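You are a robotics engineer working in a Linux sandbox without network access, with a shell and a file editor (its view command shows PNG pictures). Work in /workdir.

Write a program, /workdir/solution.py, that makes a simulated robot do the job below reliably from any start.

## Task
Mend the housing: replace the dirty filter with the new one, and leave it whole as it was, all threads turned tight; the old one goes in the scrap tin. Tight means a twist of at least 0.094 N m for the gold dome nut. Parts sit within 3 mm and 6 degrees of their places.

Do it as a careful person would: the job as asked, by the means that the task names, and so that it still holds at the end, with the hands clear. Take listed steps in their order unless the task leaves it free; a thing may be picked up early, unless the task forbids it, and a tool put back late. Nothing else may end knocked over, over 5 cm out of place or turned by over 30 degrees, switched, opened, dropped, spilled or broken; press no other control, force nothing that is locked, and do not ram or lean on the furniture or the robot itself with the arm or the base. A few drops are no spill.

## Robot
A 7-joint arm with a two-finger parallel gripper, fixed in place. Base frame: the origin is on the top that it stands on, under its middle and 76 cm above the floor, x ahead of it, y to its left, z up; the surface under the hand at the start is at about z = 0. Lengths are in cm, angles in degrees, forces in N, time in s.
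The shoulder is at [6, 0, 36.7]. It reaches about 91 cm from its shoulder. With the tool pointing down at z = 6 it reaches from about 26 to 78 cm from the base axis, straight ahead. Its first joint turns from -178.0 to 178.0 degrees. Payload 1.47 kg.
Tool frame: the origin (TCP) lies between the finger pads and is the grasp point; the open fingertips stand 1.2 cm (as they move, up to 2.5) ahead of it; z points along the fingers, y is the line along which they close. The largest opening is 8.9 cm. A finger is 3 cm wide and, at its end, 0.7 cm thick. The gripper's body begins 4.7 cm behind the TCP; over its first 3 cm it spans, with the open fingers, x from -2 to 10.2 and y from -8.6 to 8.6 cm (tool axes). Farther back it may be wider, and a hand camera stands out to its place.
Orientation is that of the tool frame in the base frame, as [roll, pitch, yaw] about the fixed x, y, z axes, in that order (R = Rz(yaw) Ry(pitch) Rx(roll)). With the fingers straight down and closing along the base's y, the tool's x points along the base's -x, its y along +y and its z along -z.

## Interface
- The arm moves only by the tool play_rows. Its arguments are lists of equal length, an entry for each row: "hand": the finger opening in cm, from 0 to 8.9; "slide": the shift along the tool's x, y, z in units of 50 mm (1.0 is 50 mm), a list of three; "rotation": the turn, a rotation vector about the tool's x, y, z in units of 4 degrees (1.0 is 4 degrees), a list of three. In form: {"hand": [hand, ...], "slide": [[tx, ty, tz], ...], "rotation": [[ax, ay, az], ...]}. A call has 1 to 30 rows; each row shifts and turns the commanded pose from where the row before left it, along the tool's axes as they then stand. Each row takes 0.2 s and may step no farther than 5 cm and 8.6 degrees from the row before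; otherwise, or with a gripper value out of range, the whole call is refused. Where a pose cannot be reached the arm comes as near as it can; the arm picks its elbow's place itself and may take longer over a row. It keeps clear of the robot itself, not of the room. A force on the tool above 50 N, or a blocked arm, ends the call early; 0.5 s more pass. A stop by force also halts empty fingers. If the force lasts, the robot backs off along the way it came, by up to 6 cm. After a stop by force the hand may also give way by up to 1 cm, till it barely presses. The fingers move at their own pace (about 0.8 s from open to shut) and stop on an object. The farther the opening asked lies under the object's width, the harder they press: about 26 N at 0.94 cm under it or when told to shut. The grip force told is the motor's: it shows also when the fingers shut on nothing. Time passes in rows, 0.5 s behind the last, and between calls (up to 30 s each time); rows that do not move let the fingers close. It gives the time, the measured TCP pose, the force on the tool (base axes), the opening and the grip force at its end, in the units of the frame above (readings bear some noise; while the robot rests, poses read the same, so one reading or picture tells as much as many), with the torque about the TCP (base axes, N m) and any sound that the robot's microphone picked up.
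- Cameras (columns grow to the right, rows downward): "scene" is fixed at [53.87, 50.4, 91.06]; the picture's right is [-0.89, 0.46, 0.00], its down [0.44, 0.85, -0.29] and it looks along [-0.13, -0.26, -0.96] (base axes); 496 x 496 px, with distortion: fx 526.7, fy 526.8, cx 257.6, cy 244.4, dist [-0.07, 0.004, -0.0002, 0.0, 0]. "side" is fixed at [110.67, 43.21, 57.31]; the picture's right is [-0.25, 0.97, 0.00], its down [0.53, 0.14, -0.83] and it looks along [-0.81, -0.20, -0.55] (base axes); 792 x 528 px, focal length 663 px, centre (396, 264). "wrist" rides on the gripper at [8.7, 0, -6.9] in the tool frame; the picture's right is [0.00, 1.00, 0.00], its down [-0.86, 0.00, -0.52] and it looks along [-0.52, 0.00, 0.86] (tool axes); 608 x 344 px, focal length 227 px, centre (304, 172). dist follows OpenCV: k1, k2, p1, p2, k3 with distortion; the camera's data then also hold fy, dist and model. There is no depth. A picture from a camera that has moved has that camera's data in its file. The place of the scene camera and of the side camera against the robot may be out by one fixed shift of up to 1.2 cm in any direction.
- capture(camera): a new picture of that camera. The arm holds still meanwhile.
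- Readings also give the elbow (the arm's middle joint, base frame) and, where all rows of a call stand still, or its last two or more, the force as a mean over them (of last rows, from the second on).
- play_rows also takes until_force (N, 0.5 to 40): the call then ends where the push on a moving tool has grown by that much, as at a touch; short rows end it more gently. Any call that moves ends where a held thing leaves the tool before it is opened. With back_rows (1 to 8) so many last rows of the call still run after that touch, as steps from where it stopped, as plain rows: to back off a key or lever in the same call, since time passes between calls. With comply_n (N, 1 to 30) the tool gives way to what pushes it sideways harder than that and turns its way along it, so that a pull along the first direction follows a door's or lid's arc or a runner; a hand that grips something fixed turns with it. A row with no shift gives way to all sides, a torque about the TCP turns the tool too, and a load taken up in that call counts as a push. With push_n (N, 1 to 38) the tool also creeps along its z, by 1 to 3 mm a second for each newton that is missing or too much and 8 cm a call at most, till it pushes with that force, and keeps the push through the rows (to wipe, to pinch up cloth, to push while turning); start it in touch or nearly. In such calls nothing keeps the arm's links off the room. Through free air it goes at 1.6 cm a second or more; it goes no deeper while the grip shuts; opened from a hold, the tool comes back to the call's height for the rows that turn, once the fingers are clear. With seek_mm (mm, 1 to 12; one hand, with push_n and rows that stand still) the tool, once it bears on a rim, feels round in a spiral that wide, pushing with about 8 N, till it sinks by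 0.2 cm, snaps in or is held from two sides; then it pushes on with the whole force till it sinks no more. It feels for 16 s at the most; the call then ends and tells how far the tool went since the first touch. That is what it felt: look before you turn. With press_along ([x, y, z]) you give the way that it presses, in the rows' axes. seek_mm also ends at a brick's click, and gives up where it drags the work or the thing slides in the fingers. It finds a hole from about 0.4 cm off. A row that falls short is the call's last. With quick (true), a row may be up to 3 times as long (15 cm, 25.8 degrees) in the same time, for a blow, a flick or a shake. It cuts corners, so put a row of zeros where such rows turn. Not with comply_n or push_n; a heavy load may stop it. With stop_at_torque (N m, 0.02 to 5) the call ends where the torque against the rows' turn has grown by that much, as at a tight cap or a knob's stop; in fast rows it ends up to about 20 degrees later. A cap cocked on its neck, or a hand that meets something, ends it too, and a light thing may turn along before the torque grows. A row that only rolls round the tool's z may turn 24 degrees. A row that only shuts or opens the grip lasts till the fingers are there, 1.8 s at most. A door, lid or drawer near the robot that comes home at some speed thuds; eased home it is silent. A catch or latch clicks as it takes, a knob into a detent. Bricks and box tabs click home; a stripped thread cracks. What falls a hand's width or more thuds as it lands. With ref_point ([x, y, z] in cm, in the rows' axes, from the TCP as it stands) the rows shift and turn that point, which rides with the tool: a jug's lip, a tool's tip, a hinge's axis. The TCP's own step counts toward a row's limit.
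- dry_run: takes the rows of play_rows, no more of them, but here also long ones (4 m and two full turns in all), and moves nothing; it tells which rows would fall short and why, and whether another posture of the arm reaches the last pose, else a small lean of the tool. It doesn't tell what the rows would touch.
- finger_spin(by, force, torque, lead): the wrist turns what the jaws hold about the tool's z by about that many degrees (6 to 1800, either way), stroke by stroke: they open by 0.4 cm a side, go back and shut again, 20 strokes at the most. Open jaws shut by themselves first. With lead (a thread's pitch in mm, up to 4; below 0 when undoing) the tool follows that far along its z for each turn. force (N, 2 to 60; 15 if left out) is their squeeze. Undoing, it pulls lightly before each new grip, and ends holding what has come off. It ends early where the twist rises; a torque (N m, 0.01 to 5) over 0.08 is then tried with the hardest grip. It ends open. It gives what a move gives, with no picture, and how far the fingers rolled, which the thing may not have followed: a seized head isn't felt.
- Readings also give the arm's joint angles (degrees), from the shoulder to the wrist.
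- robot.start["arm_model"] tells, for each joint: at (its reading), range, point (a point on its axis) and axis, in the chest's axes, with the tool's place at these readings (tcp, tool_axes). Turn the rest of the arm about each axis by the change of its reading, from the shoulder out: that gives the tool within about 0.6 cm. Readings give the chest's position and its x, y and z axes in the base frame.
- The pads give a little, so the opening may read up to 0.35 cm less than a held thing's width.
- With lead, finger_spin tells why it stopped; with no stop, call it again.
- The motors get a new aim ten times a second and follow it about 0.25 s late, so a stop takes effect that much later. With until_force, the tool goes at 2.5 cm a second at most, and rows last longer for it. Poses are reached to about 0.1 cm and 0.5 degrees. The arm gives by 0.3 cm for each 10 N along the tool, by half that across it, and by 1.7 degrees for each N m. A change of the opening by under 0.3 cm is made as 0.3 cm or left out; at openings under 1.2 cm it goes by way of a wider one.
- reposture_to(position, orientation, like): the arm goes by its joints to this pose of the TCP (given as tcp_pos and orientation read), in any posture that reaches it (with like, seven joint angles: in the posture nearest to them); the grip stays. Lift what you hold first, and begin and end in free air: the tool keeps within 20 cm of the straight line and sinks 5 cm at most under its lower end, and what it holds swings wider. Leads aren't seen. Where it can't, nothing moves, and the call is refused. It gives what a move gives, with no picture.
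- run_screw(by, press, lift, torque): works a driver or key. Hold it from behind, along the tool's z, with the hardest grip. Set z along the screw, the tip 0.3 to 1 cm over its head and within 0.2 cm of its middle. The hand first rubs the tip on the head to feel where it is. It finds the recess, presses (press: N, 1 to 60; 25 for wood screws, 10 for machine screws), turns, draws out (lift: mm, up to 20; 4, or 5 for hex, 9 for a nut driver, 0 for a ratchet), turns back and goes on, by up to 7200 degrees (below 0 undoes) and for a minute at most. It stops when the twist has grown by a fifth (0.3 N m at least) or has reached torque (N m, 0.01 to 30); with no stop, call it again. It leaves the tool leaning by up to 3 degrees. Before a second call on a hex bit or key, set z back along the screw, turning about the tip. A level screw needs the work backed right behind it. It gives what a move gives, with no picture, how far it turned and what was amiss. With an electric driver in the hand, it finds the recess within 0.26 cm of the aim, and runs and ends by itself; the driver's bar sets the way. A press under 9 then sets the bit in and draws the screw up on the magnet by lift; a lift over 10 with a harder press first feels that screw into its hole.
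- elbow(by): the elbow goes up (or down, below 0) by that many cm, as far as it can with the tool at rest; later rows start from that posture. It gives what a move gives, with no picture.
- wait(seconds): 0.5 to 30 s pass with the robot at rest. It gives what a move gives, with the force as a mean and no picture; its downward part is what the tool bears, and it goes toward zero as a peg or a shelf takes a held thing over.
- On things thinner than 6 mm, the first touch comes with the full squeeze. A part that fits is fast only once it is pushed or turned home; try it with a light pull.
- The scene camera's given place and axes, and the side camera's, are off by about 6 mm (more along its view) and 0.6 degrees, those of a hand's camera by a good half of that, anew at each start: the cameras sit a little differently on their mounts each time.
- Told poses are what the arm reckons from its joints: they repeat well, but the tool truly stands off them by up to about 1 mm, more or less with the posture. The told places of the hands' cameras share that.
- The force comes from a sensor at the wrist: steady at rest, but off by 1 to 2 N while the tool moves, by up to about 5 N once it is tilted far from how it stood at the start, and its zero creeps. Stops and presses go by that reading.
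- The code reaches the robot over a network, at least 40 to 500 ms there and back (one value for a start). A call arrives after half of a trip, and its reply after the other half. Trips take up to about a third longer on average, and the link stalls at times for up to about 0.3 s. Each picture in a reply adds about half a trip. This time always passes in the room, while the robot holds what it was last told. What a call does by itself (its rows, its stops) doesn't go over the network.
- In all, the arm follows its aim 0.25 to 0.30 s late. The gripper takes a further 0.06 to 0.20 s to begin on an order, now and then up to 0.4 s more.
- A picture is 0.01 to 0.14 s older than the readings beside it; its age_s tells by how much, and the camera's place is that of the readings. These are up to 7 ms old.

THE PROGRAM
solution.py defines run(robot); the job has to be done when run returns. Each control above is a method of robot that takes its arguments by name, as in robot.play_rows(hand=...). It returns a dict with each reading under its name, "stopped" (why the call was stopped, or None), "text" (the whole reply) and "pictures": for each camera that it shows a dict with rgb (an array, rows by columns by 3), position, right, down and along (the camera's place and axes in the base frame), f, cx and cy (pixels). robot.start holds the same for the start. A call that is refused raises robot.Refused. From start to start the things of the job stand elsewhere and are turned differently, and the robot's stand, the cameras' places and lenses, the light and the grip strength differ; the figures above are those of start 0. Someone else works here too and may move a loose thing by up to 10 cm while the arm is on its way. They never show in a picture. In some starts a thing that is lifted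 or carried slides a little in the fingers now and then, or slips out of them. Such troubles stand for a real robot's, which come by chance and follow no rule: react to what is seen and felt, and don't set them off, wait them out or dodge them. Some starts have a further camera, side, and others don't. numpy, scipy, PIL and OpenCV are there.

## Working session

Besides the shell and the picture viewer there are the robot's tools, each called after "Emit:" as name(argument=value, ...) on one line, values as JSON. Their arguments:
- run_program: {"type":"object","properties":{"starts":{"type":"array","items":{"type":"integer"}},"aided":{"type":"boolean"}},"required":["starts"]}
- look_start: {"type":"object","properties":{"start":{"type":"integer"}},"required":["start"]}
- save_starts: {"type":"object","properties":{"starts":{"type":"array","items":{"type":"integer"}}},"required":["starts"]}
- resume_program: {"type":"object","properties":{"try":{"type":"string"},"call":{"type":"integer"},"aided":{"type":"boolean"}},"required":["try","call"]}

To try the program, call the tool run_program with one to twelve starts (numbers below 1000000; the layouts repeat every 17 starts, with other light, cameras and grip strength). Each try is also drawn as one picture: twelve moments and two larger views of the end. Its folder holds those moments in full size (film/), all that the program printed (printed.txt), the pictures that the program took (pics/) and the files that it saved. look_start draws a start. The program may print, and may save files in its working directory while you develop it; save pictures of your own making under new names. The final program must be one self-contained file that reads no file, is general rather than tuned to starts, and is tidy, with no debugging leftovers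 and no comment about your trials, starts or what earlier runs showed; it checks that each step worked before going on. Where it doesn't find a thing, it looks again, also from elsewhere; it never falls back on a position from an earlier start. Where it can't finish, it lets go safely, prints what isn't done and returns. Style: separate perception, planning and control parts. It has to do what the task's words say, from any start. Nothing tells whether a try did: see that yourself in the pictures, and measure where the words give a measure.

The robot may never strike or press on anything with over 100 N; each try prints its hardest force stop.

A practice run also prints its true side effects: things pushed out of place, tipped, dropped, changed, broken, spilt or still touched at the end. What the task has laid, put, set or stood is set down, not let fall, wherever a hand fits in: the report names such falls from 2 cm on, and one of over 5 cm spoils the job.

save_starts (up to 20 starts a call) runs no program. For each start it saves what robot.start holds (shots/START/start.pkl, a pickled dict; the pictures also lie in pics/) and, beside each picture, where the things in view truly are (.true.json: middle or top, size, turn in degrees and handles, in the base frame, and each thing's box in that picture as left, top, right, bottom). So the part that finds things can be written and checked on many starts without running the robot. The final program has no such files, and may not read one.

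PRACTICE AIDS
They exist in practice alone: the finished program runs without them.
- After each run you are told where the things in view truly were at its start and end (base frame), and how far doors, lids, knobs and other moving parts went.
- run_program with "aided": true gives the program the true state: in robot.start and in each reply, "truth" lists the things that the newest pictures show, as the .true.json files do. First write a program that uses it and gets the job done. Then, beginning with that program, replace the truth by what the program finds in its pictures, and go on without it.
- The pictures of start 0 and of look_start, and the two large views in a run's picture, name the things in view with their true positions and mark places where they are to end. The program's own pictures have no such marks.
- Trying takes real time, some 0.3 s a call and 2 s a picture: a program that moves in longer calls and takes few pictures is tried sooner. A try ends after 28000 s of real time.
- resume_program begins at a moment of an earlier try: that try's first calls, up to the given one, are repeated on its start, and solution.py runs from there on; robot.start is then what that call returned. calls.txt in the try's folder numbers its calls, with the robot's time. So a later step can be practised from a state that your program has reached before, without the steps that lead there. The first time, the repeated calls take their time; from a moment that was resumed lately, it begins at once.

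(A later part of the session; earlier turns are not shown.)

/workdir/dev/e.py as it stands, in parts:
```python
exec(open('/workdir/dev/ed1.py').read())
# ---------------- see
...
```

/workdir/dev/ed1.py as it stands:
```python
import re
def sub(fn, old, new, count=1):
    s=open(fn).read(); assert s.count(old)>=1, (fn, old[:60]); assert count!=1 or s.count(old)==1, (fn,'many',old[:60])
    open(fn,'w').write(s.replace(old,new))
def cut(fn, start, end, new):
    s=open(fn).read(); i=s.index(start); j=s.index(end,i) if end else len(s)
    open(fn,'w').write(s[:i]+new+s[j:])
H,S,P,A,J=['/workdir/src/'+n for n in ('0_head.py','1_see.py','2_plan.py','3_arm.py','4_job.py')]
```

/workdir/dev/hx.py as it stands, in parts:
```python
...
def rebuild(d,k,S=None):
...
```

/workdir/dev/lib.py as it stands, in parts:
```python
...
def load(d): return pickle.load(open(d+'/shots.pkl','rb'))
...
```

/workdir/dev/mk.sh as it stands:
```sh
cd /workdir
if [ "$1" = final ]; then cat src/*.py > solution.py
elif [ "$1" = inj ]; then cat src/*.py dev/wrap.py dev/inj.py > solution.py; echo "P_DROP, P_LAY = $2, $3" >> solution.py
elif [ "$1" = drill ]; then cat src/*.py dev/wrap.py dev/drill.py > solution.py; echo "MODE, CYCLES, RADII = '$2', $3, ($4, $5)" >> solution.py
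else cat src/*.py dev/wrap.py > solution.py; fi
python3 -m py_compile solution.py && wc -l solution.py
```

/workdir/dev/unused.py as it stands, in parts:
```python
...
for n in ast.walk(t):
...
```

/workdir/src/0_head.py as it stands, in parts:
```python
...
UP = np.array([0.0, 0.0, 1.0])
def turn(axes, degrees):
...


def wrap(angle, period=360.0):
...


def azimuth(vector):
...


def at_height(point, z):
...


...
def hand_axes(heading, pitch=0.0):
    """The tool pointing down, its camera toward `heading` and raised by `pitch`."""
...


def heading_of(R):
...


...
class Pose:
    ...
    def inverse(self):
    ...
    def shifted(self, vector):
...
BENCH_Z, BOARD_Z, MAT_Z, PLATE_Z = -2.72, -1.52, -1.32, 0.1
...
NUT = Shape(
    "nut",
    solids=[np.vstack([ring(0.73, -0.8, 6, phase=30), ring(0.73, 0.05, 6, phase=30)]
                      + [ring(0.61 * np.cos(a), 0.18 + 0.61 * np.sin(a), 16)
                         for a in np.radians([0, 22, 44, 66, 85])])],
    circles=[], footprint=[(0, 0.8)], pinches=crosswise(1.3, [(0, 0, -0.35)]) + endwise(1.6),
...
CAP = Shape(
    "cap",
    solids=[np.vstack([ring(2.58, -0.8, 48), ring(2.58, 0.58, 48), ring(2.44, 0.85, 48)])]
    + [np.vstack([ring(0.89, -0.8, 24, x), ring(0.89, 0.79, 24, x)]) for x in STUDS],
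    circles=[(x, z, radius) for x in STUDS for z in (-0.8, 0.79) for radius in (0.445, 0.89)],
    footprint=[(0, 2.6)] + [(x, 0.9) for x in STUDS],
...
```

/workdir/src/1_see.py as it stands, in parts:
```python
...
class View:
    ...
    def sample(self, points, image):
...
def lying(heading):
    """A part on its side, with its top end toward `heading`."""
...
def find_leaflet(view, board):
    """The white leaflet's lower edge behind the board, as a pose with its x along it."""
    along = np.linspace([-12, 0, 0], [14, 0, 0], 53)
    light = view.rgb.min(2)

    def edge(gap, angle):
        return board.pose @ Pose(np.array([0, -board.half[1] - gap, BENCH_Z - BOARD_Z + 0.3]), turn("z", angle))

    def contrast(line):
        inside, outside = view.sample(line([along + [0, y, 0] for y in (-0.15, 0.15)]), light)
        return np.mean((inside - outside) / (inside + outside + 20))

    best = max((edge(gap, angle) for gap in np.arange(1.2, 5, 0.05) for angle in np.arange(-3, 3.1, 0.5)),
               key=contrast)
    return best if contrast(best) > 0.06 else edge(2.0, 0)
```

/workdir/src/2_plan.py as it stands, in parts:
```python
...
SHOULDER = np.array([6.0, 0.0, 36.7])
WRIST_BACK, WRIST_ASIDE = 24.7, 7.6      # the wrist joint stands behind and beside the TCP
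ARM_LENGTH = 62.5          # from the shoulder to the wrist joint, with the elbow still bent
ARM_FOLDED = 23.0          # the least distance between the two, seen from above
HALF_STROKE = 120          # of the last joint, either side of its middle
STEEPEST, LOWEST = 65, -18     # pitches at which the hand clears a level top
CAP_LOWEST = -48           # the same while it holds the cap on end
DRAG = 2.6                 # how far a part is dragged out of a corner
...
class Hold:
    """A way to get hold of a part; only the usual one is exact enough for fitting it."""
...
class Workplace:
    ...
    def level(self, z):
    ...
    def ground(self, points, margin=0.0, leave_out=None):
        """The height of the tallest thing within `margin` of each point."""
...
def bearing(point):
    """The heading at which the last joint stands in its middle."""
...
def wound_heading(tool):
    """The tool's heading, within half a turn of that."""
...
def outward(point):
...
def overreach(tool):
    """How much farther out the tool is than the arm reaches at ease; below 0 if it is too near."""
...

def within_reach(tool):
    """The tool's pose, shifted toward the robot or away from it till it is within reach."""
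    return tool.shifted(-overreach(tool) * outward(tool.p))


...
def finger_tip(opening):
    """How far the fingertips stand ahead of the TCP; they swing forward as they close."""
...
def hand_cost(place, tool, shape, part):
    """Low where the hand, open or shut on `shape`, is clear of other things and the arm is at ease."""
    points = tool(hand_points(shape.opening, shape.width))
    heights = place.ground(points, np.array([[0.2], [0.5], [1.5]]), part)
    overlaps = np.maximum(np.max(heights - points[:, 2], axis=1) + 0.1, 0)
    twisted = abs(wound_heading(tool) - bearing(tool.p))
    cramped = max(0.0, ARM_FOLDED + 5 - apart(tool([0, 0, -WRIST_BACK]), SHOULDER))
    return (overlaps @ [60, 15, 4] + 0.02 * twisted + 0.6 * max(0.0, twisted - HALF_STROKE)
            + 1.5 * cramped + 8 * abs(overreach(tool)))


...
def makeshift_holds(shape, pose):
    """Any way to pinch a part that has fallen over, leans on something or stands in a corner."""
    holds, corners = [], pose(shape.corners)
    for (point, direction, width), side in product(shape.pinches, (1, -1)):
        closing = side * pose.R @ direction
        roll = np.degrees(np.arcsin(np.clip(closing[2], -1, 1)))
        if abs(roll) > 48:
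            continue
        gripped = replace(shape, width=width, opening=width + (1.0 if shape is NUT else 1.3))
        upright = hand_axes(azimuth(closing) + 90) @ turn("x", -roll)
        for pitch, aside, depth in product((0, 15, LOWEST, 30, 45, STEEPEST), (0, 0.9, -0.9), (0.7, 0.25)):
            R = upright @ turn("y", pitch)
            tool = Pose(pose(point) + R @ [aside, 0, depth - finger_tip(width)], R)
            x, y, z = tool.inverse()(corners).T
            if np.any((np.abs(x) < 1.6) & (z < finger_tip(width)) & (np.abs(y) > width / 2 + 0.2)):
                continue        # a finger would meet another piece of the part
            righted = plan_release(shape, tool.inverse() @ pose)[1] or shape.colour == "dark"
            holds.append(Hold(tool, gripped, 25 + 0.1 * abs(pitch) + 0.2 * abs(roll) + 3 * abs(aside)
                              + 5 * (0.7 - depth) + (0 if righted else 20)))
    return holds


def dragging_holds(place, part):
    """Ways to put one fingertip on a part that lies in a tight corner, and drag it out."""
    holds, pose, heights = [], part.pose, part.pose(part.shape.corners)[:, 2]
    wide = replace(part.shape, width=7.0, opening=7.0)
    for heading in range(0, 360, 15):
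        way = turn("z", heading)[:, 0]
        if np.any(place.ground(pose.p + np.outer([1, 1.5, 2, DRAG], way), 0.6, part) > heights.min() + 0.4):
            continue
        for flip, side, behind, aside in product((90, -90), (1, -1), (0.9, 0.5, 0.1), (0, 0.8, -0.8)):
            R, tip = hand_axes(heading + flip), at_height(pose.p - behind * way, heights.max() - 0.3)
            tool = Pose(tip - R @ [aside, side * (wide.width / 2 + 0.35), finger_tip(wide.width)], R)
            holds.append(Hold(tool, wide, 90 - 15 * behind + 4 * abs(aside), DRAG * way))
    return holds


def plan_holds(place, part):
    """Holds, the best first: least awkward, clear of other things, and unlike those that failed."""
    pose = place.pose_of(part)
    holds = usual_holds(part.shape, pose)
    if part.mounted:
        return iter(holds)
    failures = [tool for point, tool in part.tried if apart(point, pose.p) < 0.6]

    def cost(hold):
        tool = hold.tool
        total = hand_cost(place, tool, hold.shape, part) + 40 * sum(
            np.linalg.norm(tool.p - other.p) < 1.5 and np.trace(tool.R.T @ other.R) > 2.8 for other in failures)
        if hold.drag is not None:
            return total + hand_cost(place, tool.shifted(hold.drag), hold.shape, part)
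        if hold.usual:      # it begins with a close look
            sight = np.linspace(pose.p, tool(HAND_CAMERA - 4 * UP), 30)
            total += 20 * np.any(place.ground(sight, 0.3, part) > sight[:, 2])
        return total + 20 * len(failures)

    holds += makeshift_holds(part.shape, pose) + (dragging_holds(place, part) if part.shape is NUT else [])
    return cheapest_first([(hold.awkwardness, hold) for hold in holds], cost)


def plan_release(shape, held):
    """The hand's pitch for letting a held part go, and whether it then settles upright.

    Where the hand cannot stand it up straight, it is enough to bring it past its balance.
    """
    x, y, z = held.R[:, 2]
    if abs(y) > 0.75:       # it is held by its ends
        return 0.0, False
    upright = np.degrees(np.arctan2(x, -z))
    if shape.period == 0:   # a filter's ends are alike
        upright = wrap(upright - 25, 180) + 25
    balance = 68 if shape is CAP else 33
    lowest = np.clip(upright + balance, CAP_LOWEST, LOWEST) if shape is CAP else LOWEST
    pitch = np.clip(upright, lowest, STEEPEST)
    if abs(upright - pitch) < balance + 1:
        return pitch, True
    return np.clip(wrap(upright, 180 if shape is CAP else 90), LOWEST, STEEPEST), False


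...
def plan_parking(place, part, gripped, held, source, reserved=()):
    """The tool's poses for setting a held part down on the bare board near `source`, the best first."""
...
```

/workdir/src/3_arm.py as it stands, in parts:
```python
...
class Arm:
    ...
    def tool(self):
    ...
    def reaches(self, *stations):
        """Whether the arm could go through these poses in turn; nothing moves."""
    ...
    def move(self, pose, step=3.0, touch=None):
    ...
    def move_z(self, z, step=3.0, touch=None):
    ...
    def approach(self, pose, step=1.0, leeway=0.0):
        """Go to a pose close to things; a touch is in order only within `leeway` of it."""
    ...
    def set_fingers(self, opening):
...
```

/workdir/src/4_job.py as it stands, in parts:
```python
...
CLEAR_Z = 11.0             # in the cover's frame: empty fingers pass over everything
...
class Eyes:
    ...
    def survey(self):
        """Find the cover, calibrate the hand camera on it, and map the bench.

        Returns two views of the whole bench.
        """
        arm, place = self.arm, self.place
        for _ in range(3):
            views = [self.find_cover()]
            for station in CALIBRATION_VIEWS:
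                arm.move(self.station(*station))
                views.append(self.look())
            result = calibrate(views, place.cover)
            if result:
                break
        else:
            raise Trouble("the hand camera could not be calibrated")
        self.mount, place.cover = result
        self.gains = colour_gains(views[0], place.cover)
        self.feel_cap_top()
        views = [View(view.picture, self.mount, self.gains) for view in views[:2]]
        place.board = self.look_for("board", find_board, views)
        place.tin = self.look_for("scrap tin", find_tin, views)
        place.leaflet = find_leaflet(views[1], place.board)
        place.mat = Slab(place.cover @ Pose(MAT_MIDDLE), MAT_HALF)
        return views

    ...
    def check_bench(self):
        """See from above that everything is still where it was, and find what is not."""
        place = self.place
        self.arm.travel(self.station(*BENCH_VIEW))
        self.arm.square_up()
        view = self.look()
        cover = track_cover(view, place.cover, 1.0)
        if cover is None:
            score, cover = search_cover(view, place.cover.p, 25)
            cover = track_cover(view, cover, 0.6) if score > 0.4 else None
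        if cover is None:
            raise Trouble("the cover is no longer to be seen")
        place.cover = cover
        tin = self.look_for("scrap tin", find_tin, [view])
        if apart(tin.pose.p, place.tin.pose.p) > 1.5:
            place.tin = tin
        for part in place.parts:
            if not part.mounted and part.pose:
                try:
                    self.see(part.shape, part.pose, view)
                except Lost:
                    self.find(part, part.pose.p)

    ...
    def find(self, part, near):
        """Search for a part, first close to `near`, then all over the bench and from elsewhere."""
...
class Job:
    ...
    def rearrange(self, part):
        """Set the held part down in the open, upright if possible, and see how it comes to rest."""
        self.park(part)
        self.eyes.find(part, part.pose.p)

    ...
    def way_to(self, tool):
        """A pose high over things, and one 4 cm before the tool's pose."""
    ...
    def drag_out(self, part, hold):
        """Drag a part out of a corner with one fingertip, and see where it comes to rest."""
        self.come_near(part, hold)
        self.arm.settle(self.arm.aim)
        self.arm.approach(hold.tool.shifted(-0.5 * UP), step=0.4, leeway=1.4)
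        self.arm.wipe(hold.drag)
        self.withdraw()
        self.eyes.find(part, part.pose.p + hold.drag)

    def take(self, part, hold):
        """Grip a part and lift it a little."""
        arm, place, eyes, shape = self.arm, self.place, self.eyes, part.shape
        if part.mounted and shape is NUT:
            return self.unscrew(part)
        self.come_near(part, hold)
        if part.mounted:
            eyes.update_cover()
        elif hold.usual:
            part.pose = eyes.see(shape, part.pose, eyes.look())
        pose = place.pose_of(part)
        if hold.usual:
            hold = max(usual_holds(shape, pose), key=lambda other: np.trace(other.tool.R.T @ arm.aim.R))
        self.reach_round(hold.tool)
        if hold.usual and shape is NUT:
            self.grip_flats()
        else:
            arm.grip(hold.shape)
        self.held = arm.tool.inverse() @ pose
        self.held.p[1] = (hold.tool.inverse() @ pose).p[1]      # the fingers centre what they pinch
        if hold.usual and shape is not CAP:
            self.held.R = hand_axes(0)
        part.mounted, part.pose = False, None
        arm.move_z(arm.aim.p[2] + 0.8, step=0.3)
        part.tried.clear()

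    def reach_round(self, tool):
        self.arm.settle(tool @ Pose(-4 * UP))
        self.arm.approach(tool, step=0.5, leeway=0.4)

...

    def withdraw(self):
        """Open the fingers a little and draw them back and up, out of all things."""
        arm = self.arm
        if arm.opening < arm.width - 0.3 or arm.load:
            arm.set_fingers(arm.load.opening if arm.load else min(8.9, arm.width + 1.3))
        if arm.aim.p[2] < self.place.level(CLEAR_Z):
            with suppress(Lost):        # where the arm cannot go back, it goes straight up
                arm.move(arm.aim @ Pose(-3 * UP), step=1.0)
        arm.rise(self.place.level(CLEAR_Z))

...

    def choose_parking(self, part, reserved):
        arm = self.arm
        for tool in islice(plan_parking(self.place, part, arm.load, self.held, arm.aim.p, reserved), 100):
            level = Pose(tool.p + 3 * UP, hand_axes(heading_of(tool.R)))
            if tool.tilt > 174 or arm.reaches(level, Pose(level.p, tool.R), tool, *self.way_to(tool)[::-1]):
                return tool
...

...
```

Emit:
run_program(starts=[0,1,2,3], aided=true)

```text
start 0: the program ran to its end; ended at 641 s after 387 calls; force stops 0; side effects: none; picture: runs/031_start0/film.png
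truly, at the start (base frame, cm): new filter middle [28.4, 26.1, 3.2], turned -165.0 degrees; filter housing cap middle [41.2, 19.0, 6.6], turned 180.0 degrees; gold dome nut middle [44.8, 19.0, 8.2], turned 180.0 degrees; gold dome nut middle [37.6, 19.0, 8.2], turned 180.0 degrees; scrap top [64.3, 24.0, 1.6], turned 180.0 degrees; filter leaflet middle [44.0, -4.0, 13.3], turned 180.0 degrees; engine side cover middle [47.4, 19.0, 4.9], turned 180.0 degrees; main bearing ring middle [47.6, -28.2, 12.6], turned to 0.0 degrees (shut 0.0, open 360.0); crankshaft middle [47.6, -28.2, 12.3], turned 180.0 degrees; filter parts board middle [44.0, 20.0, 0.7], turned 180.0 degrees; connecting rod middle [43.9, -29.1, 9.1], turned to 0.0 degrees (shut 0.0, open 360.0); flywheel rotor middle [47.6, -28.2, 2.6], turned 180.0 degrees; scrap tin middle [64.3, 24.0, 2.7], turned 180.0 degrees; cylinder head middle [64.3, -26.7, 4.6], turned 177.0 degrees; clutch bolt middle [41.4, -38.1, 4.4], turned -170.0 degrees
truly, at the end (base frame, cm): new filter middle [28.4, 26.1, 3.2], turned -165.0 degrees; filter housing cap middle [41.1, 19.0, 6.6], turned -180.0 degrees; gold dome nut middle [26.2, 6.5, 0.7], turned 120.0 degrees; gold dome nut middle [37.5, 19.0, 8.2], turned -180.0 degrees; scrap top [64.3, 24.0, 1.6], turned 180.0 degrees; filter leaflet middle [43.9, -4.4, 13.3], turned -179.0 degrees; filter parts board middle [44.0, 20.0, 0.7], turned 180.0 degrees; engine side cover middle [47.4, 19.0, 4.9], turned -180.0 degrees; connecting rod middle [43.9, -29.1, 9.1], turned to 0.0 degrees (shut 0.0, open 360.0); main bearing ring middle [47.6, -28.2, 12.6], turned to 0.0 degrees (shut 0.0, open 360.0); crankshaft middle [47.6, -28.2, 12.3], turned 180.0 degrees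; scrap tin middle [64.3, 24.0, 2.7], turned 180.0 degrees; flywheel rotor middle [47.6, -28.2, 2.6], turned 180.0 degrees
truly, parts that move: main bearing ring turns from 0 (shut) to 360 (open) degrees: 0 at the start, 0 to 0 on the way, 0 at the end; connecting rod turns from 0 (shut) to 360 (open) degrees: 0 at the start, 0 to 0 on the way, 0 at the end
#0 call 108 drop from [ 5.2 -2.   8.8] -> ['[ -3.9 -12.4  -2. ] t100']
Beginning again, as -.
   drag nut at [ -3.8 -12.4  -2.1] t90 awk80 c50 w7.0 h90 r-0 p0 [-2.6  0. ]
   drag nut at [ -5.4 -12.3  -2.1] t90 awk76 c44 w7.0 h90 r-0 p0 [-2.6  0. ]
   drag nut at [ -6.3 -12.4  -2.1] t90 awk80 c33 w7.0 h75 r-0 p0 [-2.5  0.7]
   drag nut at [ -7.8 -11.9  -2.1] t90 awk76 c33 w7.0 h90 r-0 p0 [-2.6  0. ]
   hold nut at [ -8.7 -12.   -2.1] t90 awk54 c69 w1.6 h-63 r0 p45 
Beginning again, as the hand met something.
   drag nut at [ -8.7 -12.   -2.1] t90 awk76 c34 w7.0 h90 r-0 p0 [-2.6  0. ]
   drag nut at [-11.7 -12.1  -2.1] t90 awk76 c39 w7.0 h90 r-0 p0 [2.6 0. ]
   drag nut at [-11.3 -12.2  -2.1] t90 awk76 c38 w7.0 h90 r-0 p0 [-2.6  0. ]
   drag nut at [-14.3 -12.5  -2.1] t90 awk80 c36 w7.0 h90 r-0 p0 [2.6 0. ]
   drag nut at [-14.1 -12.6  -2.1] t90 awk80 c34 w7.0 h90 r-0 p0 [-2.6  0. ]
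   drag nut at [-15.  -12.5  -2.1] t90 awk86 c37 w7.0 h90 r-0 p0 [2.6 0. ]
   drag nut at [-15.  -12.5  -2.1] t90 awk86 c43 w7.0 h120 r-0 p0 [2.3 1.3]
   drag nut at [-14.9 -12.5  -2.1] t90 awk86 c43 w7.0 h120 r-0 p0 [2.3 1.3]
FAILED the nut is not in its place after 14 attempts

start 1: the program ran to its end; ended at 1231 s after 696 calls; force stops 0; side effects: of case is still touched; picture: runs/031_start1/film.png
truly, at the start (base frame, cm): new filter middle [28.2, 21.6, 3.2], turned -158.0 degrees; filter housing cap middle [41.2, 19.0, 6.6], turned 180.0 degrees; gold dome nut middle [44.8, 19.0, 8.2], turned 180.0 degrees; gold dome nut middle [37.6, 19.0, 8.2], turned 180.0 degrees; scrap top [64.3, 24.0, 1.6], turned 180.0 degrees; filter parts board middle [44.0, 20.0, 0.7], turned 180.0 degrees; engine side cover middle [47.4, 19.0, 4.9], turned 180.0 degrees; filter leaflet middle [44.0, -4.0, 13.3], turned 180.0 degrees
truly, at the end (base frame, cm): new filter middle [28.2, 21.6, 3.2], turned -158.0 degrees; filter housing cap middle [41.0, 19.1, 6.6], turned 179.0 degrees; gold dome nut middle [45.3, 17.6, 3.8], turned -176.0 degrees; gold dome nut middle [37.4, 19.1, 8.2], turned -180.0 degrees; scrap top [64.3, 24.0, 1.6], turned 180.0 degrees; engine side cover middle [47.2, 19.1, 4.9], turned 179.0 degrees; filter parts board middle [44.0, 20.0, 0.7], turned 180.0 degrees; filter leaflet middle [44.0, -4.0, 13.3], turned 180.0 degrees; scrap tin middle [64.3, 24.0, 2.7], turned 180.0 degrees
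truly, parts that move: main bearing ring turns from 0 (shut) to 360 (open) degrees: 0 at the start, 0 to 0 on the way, 0 at the end; connecting rod turns from 0 (shut) to 360 (open) degrees: 0 at the start, 0 to 0 on the way, 0 at the end
#0 call 113 drop from [ 4.2 -0.6  9. ] -> ['[ 2.  -3.4  1. ] t90']
Beginning again, as -.
   drag nut at [ 2.2 -3.2  1.2] t92 awk80 c15 w7.0 h120 r-0 p0 [-2.3 -1.3]
   hold nut at [ 1.5 -7.8 -0.9] t90 awk33 c18 w1.3 h66 r15 p0 
#1 call 215 drop from [ 2.2 -0.5  9.1] -> []
Beginning again, as -.
   hold nut at [ 2.2 -0.4  5.5] t0 awk30 c3 w1.3 h16 r-0 p0 
#2 call 289 drop from [2.9 0.9 9.1] -> ['[2.6 4.1 1. ] t90']
Beginning again, as -.
   hold nut at [2.6 4.2 0.8] t90 awk30 c19 w1.3 h-111 r-0 p0 
#3 call 362 drop from [ 5.9 -0.   8.8] -> ['[ 5.2 -0.5  2.5] t123']
Beginning again, as -.
   hold nut at [ 5.1 -0.5  2.4] t90 awk37 c22 w1.3 h-9 r11 p45 
Beginning again, as the hand met something.
   drag nut at [ 5.3 -0.5  2.7] t2 awk80 c36 w7.0 h-15 r-0 p0 [-0.7 -2.5]
   hold nut at [ 4.8 -1.1  2.1] t2 awk32 c109 w1.3 h-23 r-1 p45 
Beginning again, as the hand met something.
   drag nut at [ 4.8 -1.1  2.1] t3 awk80 c69 w7.0 h-45 r-0 p0 [-1.8 -1.8]
   hold nut at [ 4.8 -1.   2.1] t4 awk31 c139 w1.3 h-34 r-0 p15 
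Beginning again, as the hand met something.
   drag nut at [ 4.8 -1.1  2. ] t3 awk80 c74 w7.0 h135 r-0 p0 [-1.8 -1.8]
   drag nut at [ 4.9 -1.   2.1] t3 awk80 c69 w7.0 h-45 r-0 p0 [-1.8 -1.8]
   drag nut at [ 4.9 -1.1  2. ] t2 awk80 c77 w7.0 h-60 r-0 p0 [-2.3 -1.3]
   drag nut at [ 4.8 -1.1  2. ] t2 awk80 c130 w7.0 h120 r-0 p0 [-2.3 -1.3]
   drag nut at [ 4.8 -1.1  1.9] t1 awk80 c211 w7.0 h-15 r-0 p0 [-0.7 -2.5]
Beginning again, as the hand met something.
   drag nut at [ 4.9 -1.   2.1] t3 awk86 c49 w7.0 h120 r-0 p0 [-2.3 -1.3]
   drag nut at [ 4.4 -1.4  0.8] t90 awk88 c124 w7.0 h15 r-0 p0 [ 0.7 -2.5]
Beginning again, as the hand met something.
   hold nut at [ 4.3 -1.5  0.8] t90 awk50 c230 w1.6 h-56 r0 p0 
Beginning again, as the hand met something.
FAILED the nut is not in its place after 14 attempts

start 2: the program ran to its end; ended at 702 s after 400 calls; force stops 0; side effects: none; picture: runs/031_start2/film.png
truly, at the start (base frame, cm): new filter middle [30.3, 24.8, 3.2], turned -52.0 degrees; filter housing cap middle [41.2, 19.0, 6.6], turned 180.0 degrees; gold dome nut middle [44.8, 19.0, 8.2], turned 180.0 degrees; gold dome nut middle [37.6, 19.0, 8.2], turned 180.0 degrees; scrap top [64.3, 24.0, 1.6], turned 180.0 degrees; engine side cover middle [47.4, 19.0, 4.9], turned 180.0 degrees; filter leaflet middle [44.7, -3.4, 13.3], turned 179.0 degrees; filter parts board middle [44.0, 20.0, 0.7], turned 180.0 degrees; scrap tin middle [64.3, 24.0, 2.7], turned 180.0 degrees
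truly, at the end (base frame, cm): new filter middle [30.4, 24.8, 3.2], turned -52.0 degrees; filter housing cap middle [41.1, 19.0, 6.6], turned 180.0 degrees; gold dome nut middle [44.7, 19.0, 8.2], turned 180.0 degrees; gold dome nut middle [22.4, 27.6, 2.0], turned 0.0 degrees; scrap top [64.3, 24.0, 1.6], turned 180.0 degrees; filter parts board middle [44.0, 20.0, 0.7], turned 180.0 degrees; engine side cover middle [47.3, 19.0, 4.9], turned 180.0 degrees; filter leaflet middle [44.7, -3.4, 13.3], turned 179.0 degrees
#0 call 112 drop from [-6.3 -0.4  8.8] -> ['[-7.6 -0.2 -0.8] t90']
Beginning again, as -.
   hold nut at [-7.5 -0.2 -0.9] t90 awk30 c17 w1.3 h178 r-0 p0 
#1 call 195 drop from [-2.2  1.4  8.8] -> ['[-6.6  4.1 -0.8] t90']
Beginning again, as -.
   hold nut at [-6.6  4.1 -0.9] t90 awk27 c38 w1.3 h-14 r-0 p0 
Beginning again, as the nut slipped out of the fingers.
   drag nut at [-13.7   5.1  -0.9] t90 awk92 c59 w7.0 h45 r-0 p0 [-1.8  1.8]
   drag nut at [-14.3   5.7  -0.9] t90 awk80 c13 w7.0 h30 r-0 p0 [-1.3  2.3]
   hold nut at [-15.9   8.5  -0.9] t90 awk47 c2 w1.6 h138 r0 p0 
   hold nut at [-16.8   8.9  -0.9] t90 awk27 c1 w1.3 h122 r-0 p0 
Beginning again, as the nut slipped out of the fingers.
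   hold nut at [-16.9   8.9  -0.9] t90 awk27 c1 w1.3 h-1 r-0 p0 
Beginning again, as the arm fell short (out of reach).
Beginning again, as the arm fell short (out of reach).
Beginning again, as the arm fell short (out of reach).
Beginning again, as the arm fell short (out of reach).
Beginning again, as the arm fell short (out of reach).
Beginning again, as the arm fell short (out of reach).
Beginning again, as the arm fell short (out of reach).
Beginning again, as the arm fell short (out of reach).
FAILED the nut is not in its place after 14 attempts

start 3: the program ran to its end; ended at 956 s after 538 calls; force stops 0; side effects: none; picture: runs/031_start3/film.png
truly, at the start (base frame, cm): new filter middle [24.6, 17.7, 3.2], turned 47.0 degrees; filter housing cap middle [41.2, 19.0, 6.6], turned 180.0 degrees; gold dome nut middle [44.8, 19.0, 8.2], turned 180.0 degrees; gold dome nut middle [37.6, 19.0, 8.2], turned 180.0 degrees; scrap top [64.3, 24.0, 1.6], turned 180.0 degrees; filter leaflet middle [44.0, -4.0, 13.3], turned 180.0 degrees; main bearing ring middle [47.6, -28.2, 12.6], turned to 0.0 degrees (shut 0.0, open 360.0); crankshaft middle [47.6, -28.2, 12.3], turned 180.0 degrees; connecting rod middle [43.9, -29.1, 9.1], turned to 0.0 degrees (shut 0.0, open 360.0); lower bearing ring middle [47.6, -28.2, 5.6], turned to 0.0 degrees (shut 0.0, open 360.0); flywheel rotor middle [47.6, -28.2, 2.6], turned 180.0 degrees; cylinder head middle [64.3, -26.7, 4.6], turned 177.0 degrees; clutch bolt middle [41.4, -38.1, 4.4], turned -170.0 degrees; clutch bolt middle [37.8, -38.7, 4.4], turned -170.0 degrees; worn clutch spring middle [41.4, -38.1, 2.9], turned -170.0 degrees; lifter bearing ring middle [39.9, -40.2, 4.7], turned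 to 0.0 degrees (shut 0.0, open 360.0)
truly, at the end (base frame, cm): new filter middle [24.6, 17.7, 3.2], turned 47.0 degrees; filter housing cap middle [41.3, 19.0, 6.6], turned -180.0 degrees; gold dome nut middle [44.9, 19.0, 8.2], turned -180.0 degrees; gold dome nut middle [32.5, 14.8, 2.0], turned 0.0 degrees; scrap top [64.4, 24.0, 1.6], turned 180.0 degrees; filter parts board middle [44.1, 20.0, 0.7], turned 180.0 degrees; engine side cover middle [47.5, 19.0, 4.9], turned -180.0 degrees; filter leaflet middle [44.0, -4.0, 13.3], turned 180.0 degrees; scrap tin middle [64.4, 24.0, 2.7], turned 180.0 degrees
truly, parts that move: main bearing ring turns from 0 (shut) to 360 (open) degrees: 0 at the start, 0 to 0 on the way, 0 at the end; connecting rod turns from 0 (shut) to 360 (open) degrees: 0 at the start, 0 to 0 on the way, 0 at the end; lower bearing ring turns from 0 (shut) to 360 (open) degrees: 0 at the start, 0 to 0 on the way, 0 at the end; lifter bearing ring turns from 0 (shut) to 360 (open) degrees: 0 at the start, 0 to 0 on the way, 0 at the end
#0 call 116 drop from [-3.7  1.3  9. ] -> ['[-10.2   8.5  -0.8] t90']
Beginning again, as -.
   hold nut at [-10.1   8.6  -0.9] t90 awk27 c2 w1.3 h-53 r-0 p0 
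#1 call 189 drop from [-4.9 -1.   9.1] -> ['[-7.2 -3.9 -0.8] t90']
Beginning again, as -.
   hold nut at [-7.1 -3.8 -0.9] t90 awk30 c2 w1.3 h6 r-0 p0 
Beginning again, as the fingers did not close on the nut.
   hold nut at [-9.   4.8 -0.9] t90 awk27 c0 w1.3 h41 r-0 p0 
Beginning again, as the nut slipped out of the fingers.
   hold nut at [-9.2  5.  -0.9] t90 awk47 c2 w1.6 h134 r-0 p0 
   hold nut at [-16.6   7.7  -0.9] t90 awk27 c0 w1.3 h31 r-0 p0 
#2 call 331 drop from [-5.3  1.   8.8] -> ['[-14.2  -0.3  -0.8] t90']
Beginning again, as -.
   hold nut at [-14.   -0.3  -0.7] t24 awk31 c81 w1.3 h19 r6 p0 
   hold nut at [-10.1  -2.6  -0.9] t90 awk27 c2 w1.3 h118 r-0 p0 
#3 call 434 drop from [-3.9 -1.4  9.1] -> ['[-10.6  -8.9  -0.8] t90']
Beginning again, as -.
   hold nut at [-10.4  -8.9  -0.9] t90 awk27 c3 w1.3 h76 r-0 p0 
#4 call 508 drop from [-1.9 -1.4  8.8] -> []
Beginning again, as -.
drill done
```

```bash
cd /workdir && cat > dev/sh.sh <<'EOF'
# usage: sh.sh run fromcall tocall [width]
grep -v "^   " /workdir/runs/$1/log.txt | awk -v a=$2 -v b=$3 '$1+0>=a && $1+0<=b' | awk '{ if ($2=="play") {$2=""; $3=substr($3,length($3)-26); $4=""}; print }' | sed -E 's/>move>follow//; s/ T -?0\.[0-9]+//; s/; the commanded.*//; s/PIC ([0-9]+) .*cap [^;]*;/PIC \1/; s/ ; cover.*//; s/: the force on the tool.*//; s/stopped in row/STOP/; s/out of reach, approached as far as the arm can/OOR/; s/, /,/g; s/stops so far[^|]*\|?//' | cut -c1-${4:-170}
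EOF
N=$(grep -m1 "out of reach" runs/031_start2/log.txt | cut -d' ' -f1); sh dev/sh.sh 031_start2 $((N-8)) $((N+8)) 200
```

```text
348  fer>take>move_z  [23.82,27.9,4.91] [180.0,0.1,-1.3] F [-0.2,0.3,0.1] w 1.52 g28 J [39,20,12,154,-30,8,81]
349 dry every row is in reach
350  rearrange>park>carry>follow  [20.88,27.8,5.17] [180.0,0.0,-0.4] F [-0.5,0.9,0.2] w 1.52 g28 J [43,17,11,157,-31,6,85]
351  set_down>settle  [20.94,27.84,5.24] [179.8,-64.8,-0.1] F [-0.9,-0.3,0.6] w 1.52 g28 J [28,75,59,146,-114,125,175]
352  park>set_down>settle>follow  [20.89,27.76,5.11] [179.7,-64.8,-0.1] F [-0.7,-0.2,0.6] w 1.52 g28 J [28,75,58,146,-114,125,175]
353  set_down>move_z  [20.83,27.76,3.66] [179.8,-64.8,-0.1] F [-0.4,0.4,1.3] w 1.52 g28 J [29,78,56,145,-116,126,175] STOP 8
354  let_go>withdraw>set_fingers  [20.83,27.76,3.66] [179.8,-64.8,-0.1] F [-0.9,0.0,1.3] w 2.29 g0 J [29,78,56,145,-116,126,175]
355  let_go>withdraw  [18.14,27.8,4.92] [179.8,-64.7,-0.2] F [-0.8,-0.2,0.6] w 2.29 g0 J [28,85,61,145,-116,135,175]
356  o>withdraw>rise  [18.16,27.8,4.91] [179.8,-64.8,-0.1] F [-0.5,-0.2,0.7] w 2.29 g0 J [28,85,61,145,-116,135,175] OOR: row 1 (row 1: the arm would meet the robot's body; short by 2.9 cm and 0.0 deg
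357  raw>rise>follow  [18.16,27.79,4.91] [179.8,-64.8,-0.1] F [-0.9,-0.3,0.7] w 2.29 g0 J [28,85,61,145,-116,135,175] OOR: row 1 (row 1: the arm would meet the robot's body; short by 2.9 cm and 0.0 de
358  e>follow>follow  [18.16,27.79,4.91] [179.8,-64.8,-0.1] F [-0.8,-0.2,0.7] w 2.29 g0 J [28,85,61,145,-116,135,175] OOR: row 1 (row 1: the arm would meet the robot's body; short by 2.9 cm and 0.0 de
359  ecover>withdraw  [18.16,27.79,4.91] [179.8,-64.8,-0.1] F [-0.5,-0.2,0.7] w 2.29 g0 J [28,85,61,145,-116,135,175] OOR: row 1 (row 1: the arm would meet the robot's body; short by 0.8 cm and 0.0 de
360  withdraw>follow  [18.16,27.79,4.91] [179.8,-64.8,-0.1] F [-0.8,-0.2,0.8] w 2.29 g0 J [28,85,61,145,-116,135,175] OOR: row 1 (row 1: the arm would meet the robot's body; short by 0.8 cm and 0.0 de
361  w>follow>follow  [18.16,27.79,4.91] [179.8,-64.8,-0.1] F [-0.7,-0.2,0.6] w 2.29 g0 J [28,85,61,145,-116,135,175] OOR: row 1 (row 1: the arm would meet the robot's body; short by 0.8 cm and 0.0 de
362  r>withdraw>rise  [18.16,27.79,4.91] [179.8,-64.8,-0.1] F [-0.8,-0.1,0.9] w 2.29 g0 J [28,85,61,145,-116,135,175] OOR: row 1 (row 1: the arm would meet the robot's body; short by 2.9 cm and 0.0 de
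363  raw>rise>follow  [18.16,27.79,4.91] [179.8,-64.8,-0.1] F [-0.5,-0.3,0.7] w 2.29 g0 J [28,85,61,145,-116,135,175] OOR: row 1 (row 1: the arm would meet the robot's body; short by 2.9 cm and 0.0 de
364  e>follow>follow  [18.16,27.79,4.91] [179.8,-64.8,-0.1] F [-0.8,-0.3,0.6] w 2.29 g0 J [28,85,61,145,-116,135,175] OOR: row 1 (row 1: the arm would meet the robot's body; short by 2.9 cm and 0.0 de
```

```bash
cd /workdir && for r in 2 3; do grep -n "grip>set_fingers" runs/031_start$r/log.txt | grep "take>grip>" | while read l; do n=$(echo "$l" | cut -d: -f2 | cut -d' ' -f1); sh dev/sh.sh 031_start$r $n $((n+8)) | grep -v "dry\|PIC" | awk '{printf "%s %s w%s; ", (NR==1?$1:""), substr($2,length($2)-7), $8}'; echo; done; done | cut -c1-230
```

```text
139 _fingers w1.52;  e>move_z w1.52;  rry>rise w1.52;  y>follow w1.52;  y>follow w1.52;  n>settle w1.52;  e>follow w1.52; 
216 _fingers w1.43;  e>move_z w1.43;  rry>rise w1.43;  y>follow w1.43;  n>settle w0.0;  withdraw w0.0;  raw>rise w0.0;  vel>rise w0.0; 
294 _fingers w1.61;  e>move_z w1.61;  y>follow w1.61;  n>settle w1.61;  n>move_z w1.61;  _fingers w2.6;  withdraw w2.6;  raw>rise w2.6;  _fingers w8.87; 
319 _fingers w1.49;  e>move_z w1.49;  y>follow w1.27;  y>follow w1.27;  n>settle w0.0;  withdraw w0.0;  raw>rise w0.0;  vel>rise w0.0; 
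347 _fingers w1.52;  e>move_z w1.52;  y>follow w1.52;  n>settle w1.52;  e>follow w1.52;  n>move_z w1.52;  _fingers w2.29;  withdraw w2.29; 
137 _fingers w1.51;  e>move_z w1.51;  y>follow w1.51;  n>settle w1.49;  n>move_z w1.49;  _fingers w2.28;  withdraw w2.28;  raw>rise w2.28; 
210 _fingers w0.0;  withdraw w0.0;  raw>rise w0.0;  vel>rise w0.0;  h>travel w0.0;  _fingers w8.88;  t>travel w8.88;  t>travel w8.88; 
232 _fingers w1.49;  e>move_z w0.0;  withdraw w0.0;  raw>rise w0.0;  vel>rise w0.0;  h>travel w0.0;  _fingers w8.88;  t>travel w8.88; 
255 _fingers w1.61;  e>move_z w1.61;  y>follow w1.56;  n>settle w1.56;  n>move_z w1.56;  _fingers w2.59;  withdraw w2.59;  raw>rise w2.59;  _fingers w8.83; 
279 _fingers w1.49;  e>move_z w1.49;  y>follow w1.49;  n>settle w1.49;  e>follow w1.49;  n>move_z w1.49;  _fingers w2.28;  withdraw w2.28; 
353 _fingers w1.49;  e>move_z w1.49;  rry>rise w1.49;  rk>carry w1.49;  y>follow w1.49;  n>settle w1.49;  n>move_z w1.49;  _fingers w2.28; 
381 _fingers w1.49;  e>move_z w1.49;  y>follow w1.49;  y>follow w1.49;  n>settle w1.49;  n>move_z w1.49;  _fingers w2.28;  withdraw w2.28; 
455 _fingers w1.39;  e>move_z w1.37;  y>follow w1.37;  n>settle w1.37;  e>follow w1.37;  n>move_z w1.37;  _fingers w2.23;  withdraw w2.23; 
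```

```bash
cd /workdir && cat > dev/e2.py <<'EOF'
exec(open('/workdir/dev/ed1.py').read())
sub(P,"ARM_LENGTH = 62.5 ","UPPER_ARM, FOREARM, FOREARM_KINK = 29.8, 35.1, 12.75\nARM_LENGTH = 62.5 ")
sub(P,'''def within_reach(tool):''','''def wrist_twist(tool):
    """About how far the last joint stands from its middle; a leaning hand turns it a long way."""
    aside = -outward(tool.p)
    for _ in range(3):
        wrist = tool([0, 0, -WRIST_BACK]) + WRIST_ASIDE * aside
        span = np.linalg.norm(wrist - SHOULDER)
        bend = np.arccos(np.clip((FOREARM ** 2 + span ** 2 - UPPER_ARM ** 2) / (2 * FOREARM * span), -1, 1))
        slant = max(0.1, np.arccos((SHOULDER - wrist)[2] / span) - bend - np.radians(FOREARM_KINK))
        x, y, _ = (np.cos(slant) * UP - np.sin(slant) * outward(wrist)) @ tool.R
        aside = tool.R @ [x, y, 0] / np.hypot(x, y)
    return abs(azimuth([-x, y]))


def within_reach(tool):''')
sub(P,"    twisted = abs(wound_heading(tool) - bearing(tool.p))\n","    twisted = wrist_twist(tool)\n")
sub(P,'''    return (overlaps @ [60, 15, 4] + 0.02 * twisted + 0.6 * max(0.0, twisted - HALF_STROKE)
            + 1.5 * cramped + 8 * abs(overreach(tool)))''','''    return (overlaps @ [60, 15, 4] + np.interp(twisted, [0, HALF_STROKE, 160, 180], [0, 2.4, 22, 80])
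            + 1.5 * cramped + 8 * abs(overreach(tool)))''')
sub(P,"(0, 0.9, -0.9), (0.7, 0.25)):","(0, 0.9, -0.9), (0.7, 0.5, 0.25)):")
sub(P,"+ 5 * (0.7 - depth) +","+ 25 * (0.7 - depth) ** 2 +")
cut(P,"def dragging_holds(","def plan_holds(",'''def dragging_holds(place, part):
    """Ways to put one fingertip on a part that lies in a tight corner, and drag it out."""
    holds, pose, heights = [], part.pose, part.pose(part.shape.corners)[:, 2]
    wide = replace(part.shape, width=7.0, opening=7.0)

    def crowding(point):
        return np.sum(place.ground(point, np.array([1.2, 2.0, 3.0]), part).clip(heights.min()))

    for heading in range(0, 360, 15):
        way = turn("z", heading)[:, 0]
        blocked = place.ground(pose.p + np.outer([1, 1.5, 2, DRAG], way), 0.6, part) > heights.min() + 0.4
        if blocked.any() or crowding(pose.p + DRAG * way) > crowding(pose.p) - 2:
            continue
        for side, finger, lean, behind, aside in product((1, -1), (1, -1), (0, 12), (0.9, 0.5, 0.1), (0, 0.7, -0.7)):
            R = hand_axes(heading + 90 * side) @ turn("x", side * lean)
            tip = at_height(pose.p - behind * way, heights.max() - 0.2)
            tool = Pose(tip - R @ [aside, finger * (wide.width / 2 + 0.35), finger_tip(wide.width)], R)
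            holds.append(Hold(tool, wide, 90 - 15 * behind + 4 * abs(aside), DRAG * way))
    return holds


def leaflet_holds(place, part):
    """Ways to ease the leaflet back with shut fingers, if the part has fallen between it and the board."""
    board, shut = place.board, replace(part.shape, width=0.0, opening=0.0)
    x, y, _ = board.pose.inverse()(part.pose.p)
    edge = board.pose([x, -board.half[1], 0])
    if y > -board.half[1] or place.leaflet.inverse()(edge)[1] > 4.5:
        return []
    R = hand_axes(board.pose.yaw + 90)
    tips = [edge + board.pose.R @ [side * (part.shape.footprint[-1][0] + 4.5), -2.1, 0] for side in (1, -1)]
    tools = [Pose(at_height(tip, place.ground(tip, 1.8, part) if False else place.leaflet.p[2] + 0.2
                            + max(0.0, 1.5 - place.leaflet.inverse()(tip)[1]) / LEAFLET_LEAN + finger_tip(0)), R)
             for tip in tips]
    return [Hold(tool, shut, 40, -DRAG * board.pose.R[:, 1]) for tool in tools]


'''.replace('''    tools = [Pose(at_height(tip, place.ground(tip, 1.8, part) if False else place.leaflet.p[2] + 0.2
                            + max(0.0, 1.5 - place.leaflet.inverse()(tip)[1]) / LEAFLET_LEAN + finger_tip(0)), R)
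             for tip in tips]
    return [Hold(tool, shut, 40, -DRAG * board.pose.R[:, 1]) for tool in tools]
''','''    return [Hold(Pose(at_height(tip, place.ground(tip, 1.5, part) + finger_tip(0) + 0.4), R), shut, 40,
                 -DRAG * board.pose.R[:, 1]) for tip in tips]
'''))
sub(P,'''        if hold.drag is not None:
            return total + hand_cost(place, tool.shifted(hold.drag), hold.shape, part)
''','''        if hold.drag is not None:       # shut fingers are meant to meet the leaflet
            return total + (hold.shape.width and hand_cost(place, tool.shifted(hold.drag), hold.shape, part))
''')
sub(P,'''    holds += makeshift_holds(part.shape, pose) + (dragging_holds(place, part) if part.shape is NUT else [])
''','''    holds += makeshift_holds(part.shape, pose) + leaflet_holds(place, part)
    if part.shape is NUT:
        holds += dragging_holds(place, part)
''')
cut(P,"    balance = 68","    return np.clip(wrap(upright, 180 if",'''    balance = 68 if shape is CAP else 33
    lowest = np.clip(upright + balance, CAP_LOWEST, LOWEST) if shape is CAP else LOWEST
    pitch = np.clip(upright, lowest, np.clip(upright - 28, 30, STEEPEST))
    if abs(upright - pitch) < balance + 1:
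        return pitch, True
''')
sub(S,"np.arange(1.2, 5, 0.05)","np.arange(1.2, 8, 0.06)")
sub(S,"np.arange(-3, 3.1, 0.5))","np.arange(-9, 9.1, 0.6))")
cut(S,"    def edge(gap, angle):",None,'''    def contrast(line):
        inside, outside = view.sample(line([along + [0, y, 0] for y in (-0.15, 0.15)]), light)
        return np.mean((inside - outside) / (inside + outside + 20))

    lines = [board.pose @ Pose(np.array([0, -board.half[1] - gap, BENCH_Z - BOARD_Z + 0.3]), R)
             for R in turn("z", np.arange(-9, 9.1, 0.6)[:, None]) for gap in np.arange(1.2, 8, 0.06)]
    best = max(lines, key=contrast)
    return best if contrast(best) > 0.06 else None
''')
sub(S,'''as a pose with its x along it."""''','''as a pose with its x along it; or None."""''')
sub(J,'''        place.leaflet = find_leaflet(views[1], place.board)
''','''        nearest = place.board.pose @ Pose(np.array([0, -place.board.half[1] - 2, 0]))
        place.leaflet = find_leaflet(views[1], place.board) or nearest
''')
sub(J,'''            place.tin = tin
''','''            place.tin = tin
        place.leaflet = find_leaflet(view, place.board) or place.leaflet
''')
sub(J,"        self.eyes.find(part, part.pose.p + hold.drag)","        self.eyes.find(part, part.pose.p)")
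sub(J,'''        """Drag a part out of a corner with one fingertip, and see where it comes to rest."""''','''        """Drag a part out of a corner, or the leaflet away from it, and see where it then lies."""''')
sub(J,"        self.reach_round(hold.tool)\n        if hold.usual and shape is NUT:","        self.reach_round(hold.tool @ Pose((0 if hold.usual else 0.15) * UP))\n        if hold.usual and shape is NUT:")
sub(J,"self.arm.approach(tool, step=0.5, leeway=0.4)","self.arm.approach(tool, step=0.5, leeway=0.5)")
cut(J,"    def withdraw(self):","    def choose_parking(",'''    def withdraw(self, back=3.0):
        """Open the fingers a little, draw them back and up out of all things, and level the hand."""
        arm, clear = self.arm, self.place.level(CLEAR_Z)
        if arm.opening < arm.width - 0.3 or arm.load:
            arm.set_fingers(arm.load.opening if arm.load else min(8.9, arm.width + 1.3))
        if arm.aim.p[2] < clear and arm.aim.tilt < 174:
            for way in (-back * arm.aim.R[:, 2], 3 * UP):
                with suppress(Lost):        # the arm may not be able to go both ways
                    arm.move(arm.aim.shifted(way), step=1.0)
        elif arm.aim.p[2] < clear:
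            arm.move_z(arm.aim.p[2] + 3, step=1.0)
        arm.move(within_reach(Pose(at_height(arm.aim.p, max(arm.aim.p[2], clear)), hand_axes(arm.heading))))

    def let_go(self, part):
        part.pose = self.arm.tool @ self.held
        self.withdraw(back=0.0)

''')
sub(J,"arm.reaches(level, Pose(level.p, tool.R), tool, *self.way_to(tool)[::-1])","arm.reaches(level, Pose(level.p, tool.R), tool)")
EOF
python3 dev/e2.py && sh dev/mk.sh drill nut 5 0.7 3.0 && python3 dev/unused.py && cat > dev/t31.py <<'EOF'
exec(open('/workdir/dev/hx.py').read())
import time
def ang(R):
    h=heading_of(R); e=Rotation.from_matrix(hand_axes(h).T@R).as_euler('XYZ',degrees=True); return f"h{wrap(h):.0f} r{e[0]:.0f} p{e[1]:.0f}"
# J7 model against logs
err=[]
for d in glob.glob('runs/031*'):
    for l in open(d+'/log.txt'):
        m=re.search(r'play .* (\[[^]]*\]) (\[[^]]*\]) F .* J (\[[^]]*\])',l)
        if m:
            t=Pose(np.array(eval(m[1])),turn('xyz',eval(m[2]))); J=eval(m[3])
            if t.tilt<150: err.append((round(180-t.tilt),round(wrist_twist(t)),abs(J[6]),J[2]))
print(err[::9])
job,S,V=rebuild('runs/029_start176',11); pl=job.place; nut=job.nuts[1]; nut.mounted=False; job.nuts[0].mounted=True
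for p,R in [((3.55,1.66,.75),lying(90)),((4,-1.75,.9),np.eye(3)),((3,2,.75),lying(-60)),((4.3,-1.5,.75),lying(20)),((3,-12.4,-2.07),lying(40)),((3,-12.4,-1.92),np.eye(3)),((-8,-4,-.87),lying(10)),((-14,6,-.87),lying(120))]:
    nut.pose=Pose(pl.cover(p),R); t0=time.time(); h=next(plan_holds(pl,nut))
    txt=f"{p} awk{h.awkwardness:.0f} c{hand_cost(pl,h.tool,h.shape,nut):.0f} w{h.shape.width} {ang(h.tool.R)} held{(h.tool.inverse()@nut.pose).p.round(1)} {None if h.drag is None else h.drag.round(1)} {time.time()-t0:.0f}s"
    if h.drag is None:
        held=h.tool.inverse()@nut.pose; nut.pose=None; t=next(plan_parking(pl,nut,h.shape,held,h.tool.p)); txt+=f" -> {t.p.round(0)} {ang(t.R)} J{wrist_twist(t):.0f} c{hand_cost(pl,t,h.shape,nut):.0f} {time.time()-t0:.0f}s"
    print(txt)
EOF
python3 dev/t31.py
```

```text
1918 solution.py
unused ['_']
undefined set()
long [444, 845, 1193, 1396, 1469, 1787]
[(45, 140, 115, 58), (65, 172, 133, -48), (65, 155, 143, -26), (46, 178, 96, 119), (45, 120, 120, -11), (45, 170, 172, 10), (65, 174, 175, 58), (65, 174, 175, 61), (65, 174, 175, 61), (65, 174, 175, 61), (65, 174, 175, 61), (65, 174, 175, 61), (65, 170, 170, 76), (65, 160, 162, 13), (65, 174, 150, -39)]
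(3.55, 1.66, 0.75) awk91 c116 w7.0 h0 r-0 p0 held[-0.7 -4.   2.3] [0.  2.6 0. ] 5s
(4, -1.75, 0.9) awk91 c95 w7.0 h-15 r12 p0 held[-0.7  4.1  2.4] [-0.7 -2.5  0. ] 6s
(3, 2, 0.75) awk91 c74 w7.0 h30 r-12 p0 held[-0.7  3.7  2.2] [-1.3  2.3  0. ] 5s
(4.3, -1.5, 0.75) awk88 c120 w7.0 h15 r12 p0 held[0.  4.  2.2] [ 0.7 -2.5  0. ] 5s
(3, -12.4, -2.07) awk40 c21 w0.0 h90 r-0 p0 held[0.2 4.5 3.7] [-0.  -2.6 -0. ] 2s
(3, -12.4, -1.92) awk40 c21 w0.0 h90 r-0 p0 held[0.2 4.5 3.6] [-0.  -2.6 -0. ] 4s
(-8, -4, -0.87) awk33 c16 w1.3 h10 r15 p0 held[0.4 0.  2.2] None 1s -> [40. 30.  4.] h-90 r-0 p62 J159 c29 30s
(-14, 6, -0.87) awk26 c3 w1.3 h120 r-0 p0 held[0.3 0.  2. ] None 0s -> [33. 30.  4.] h-60 r-0 p62 J163 c38 28s
```

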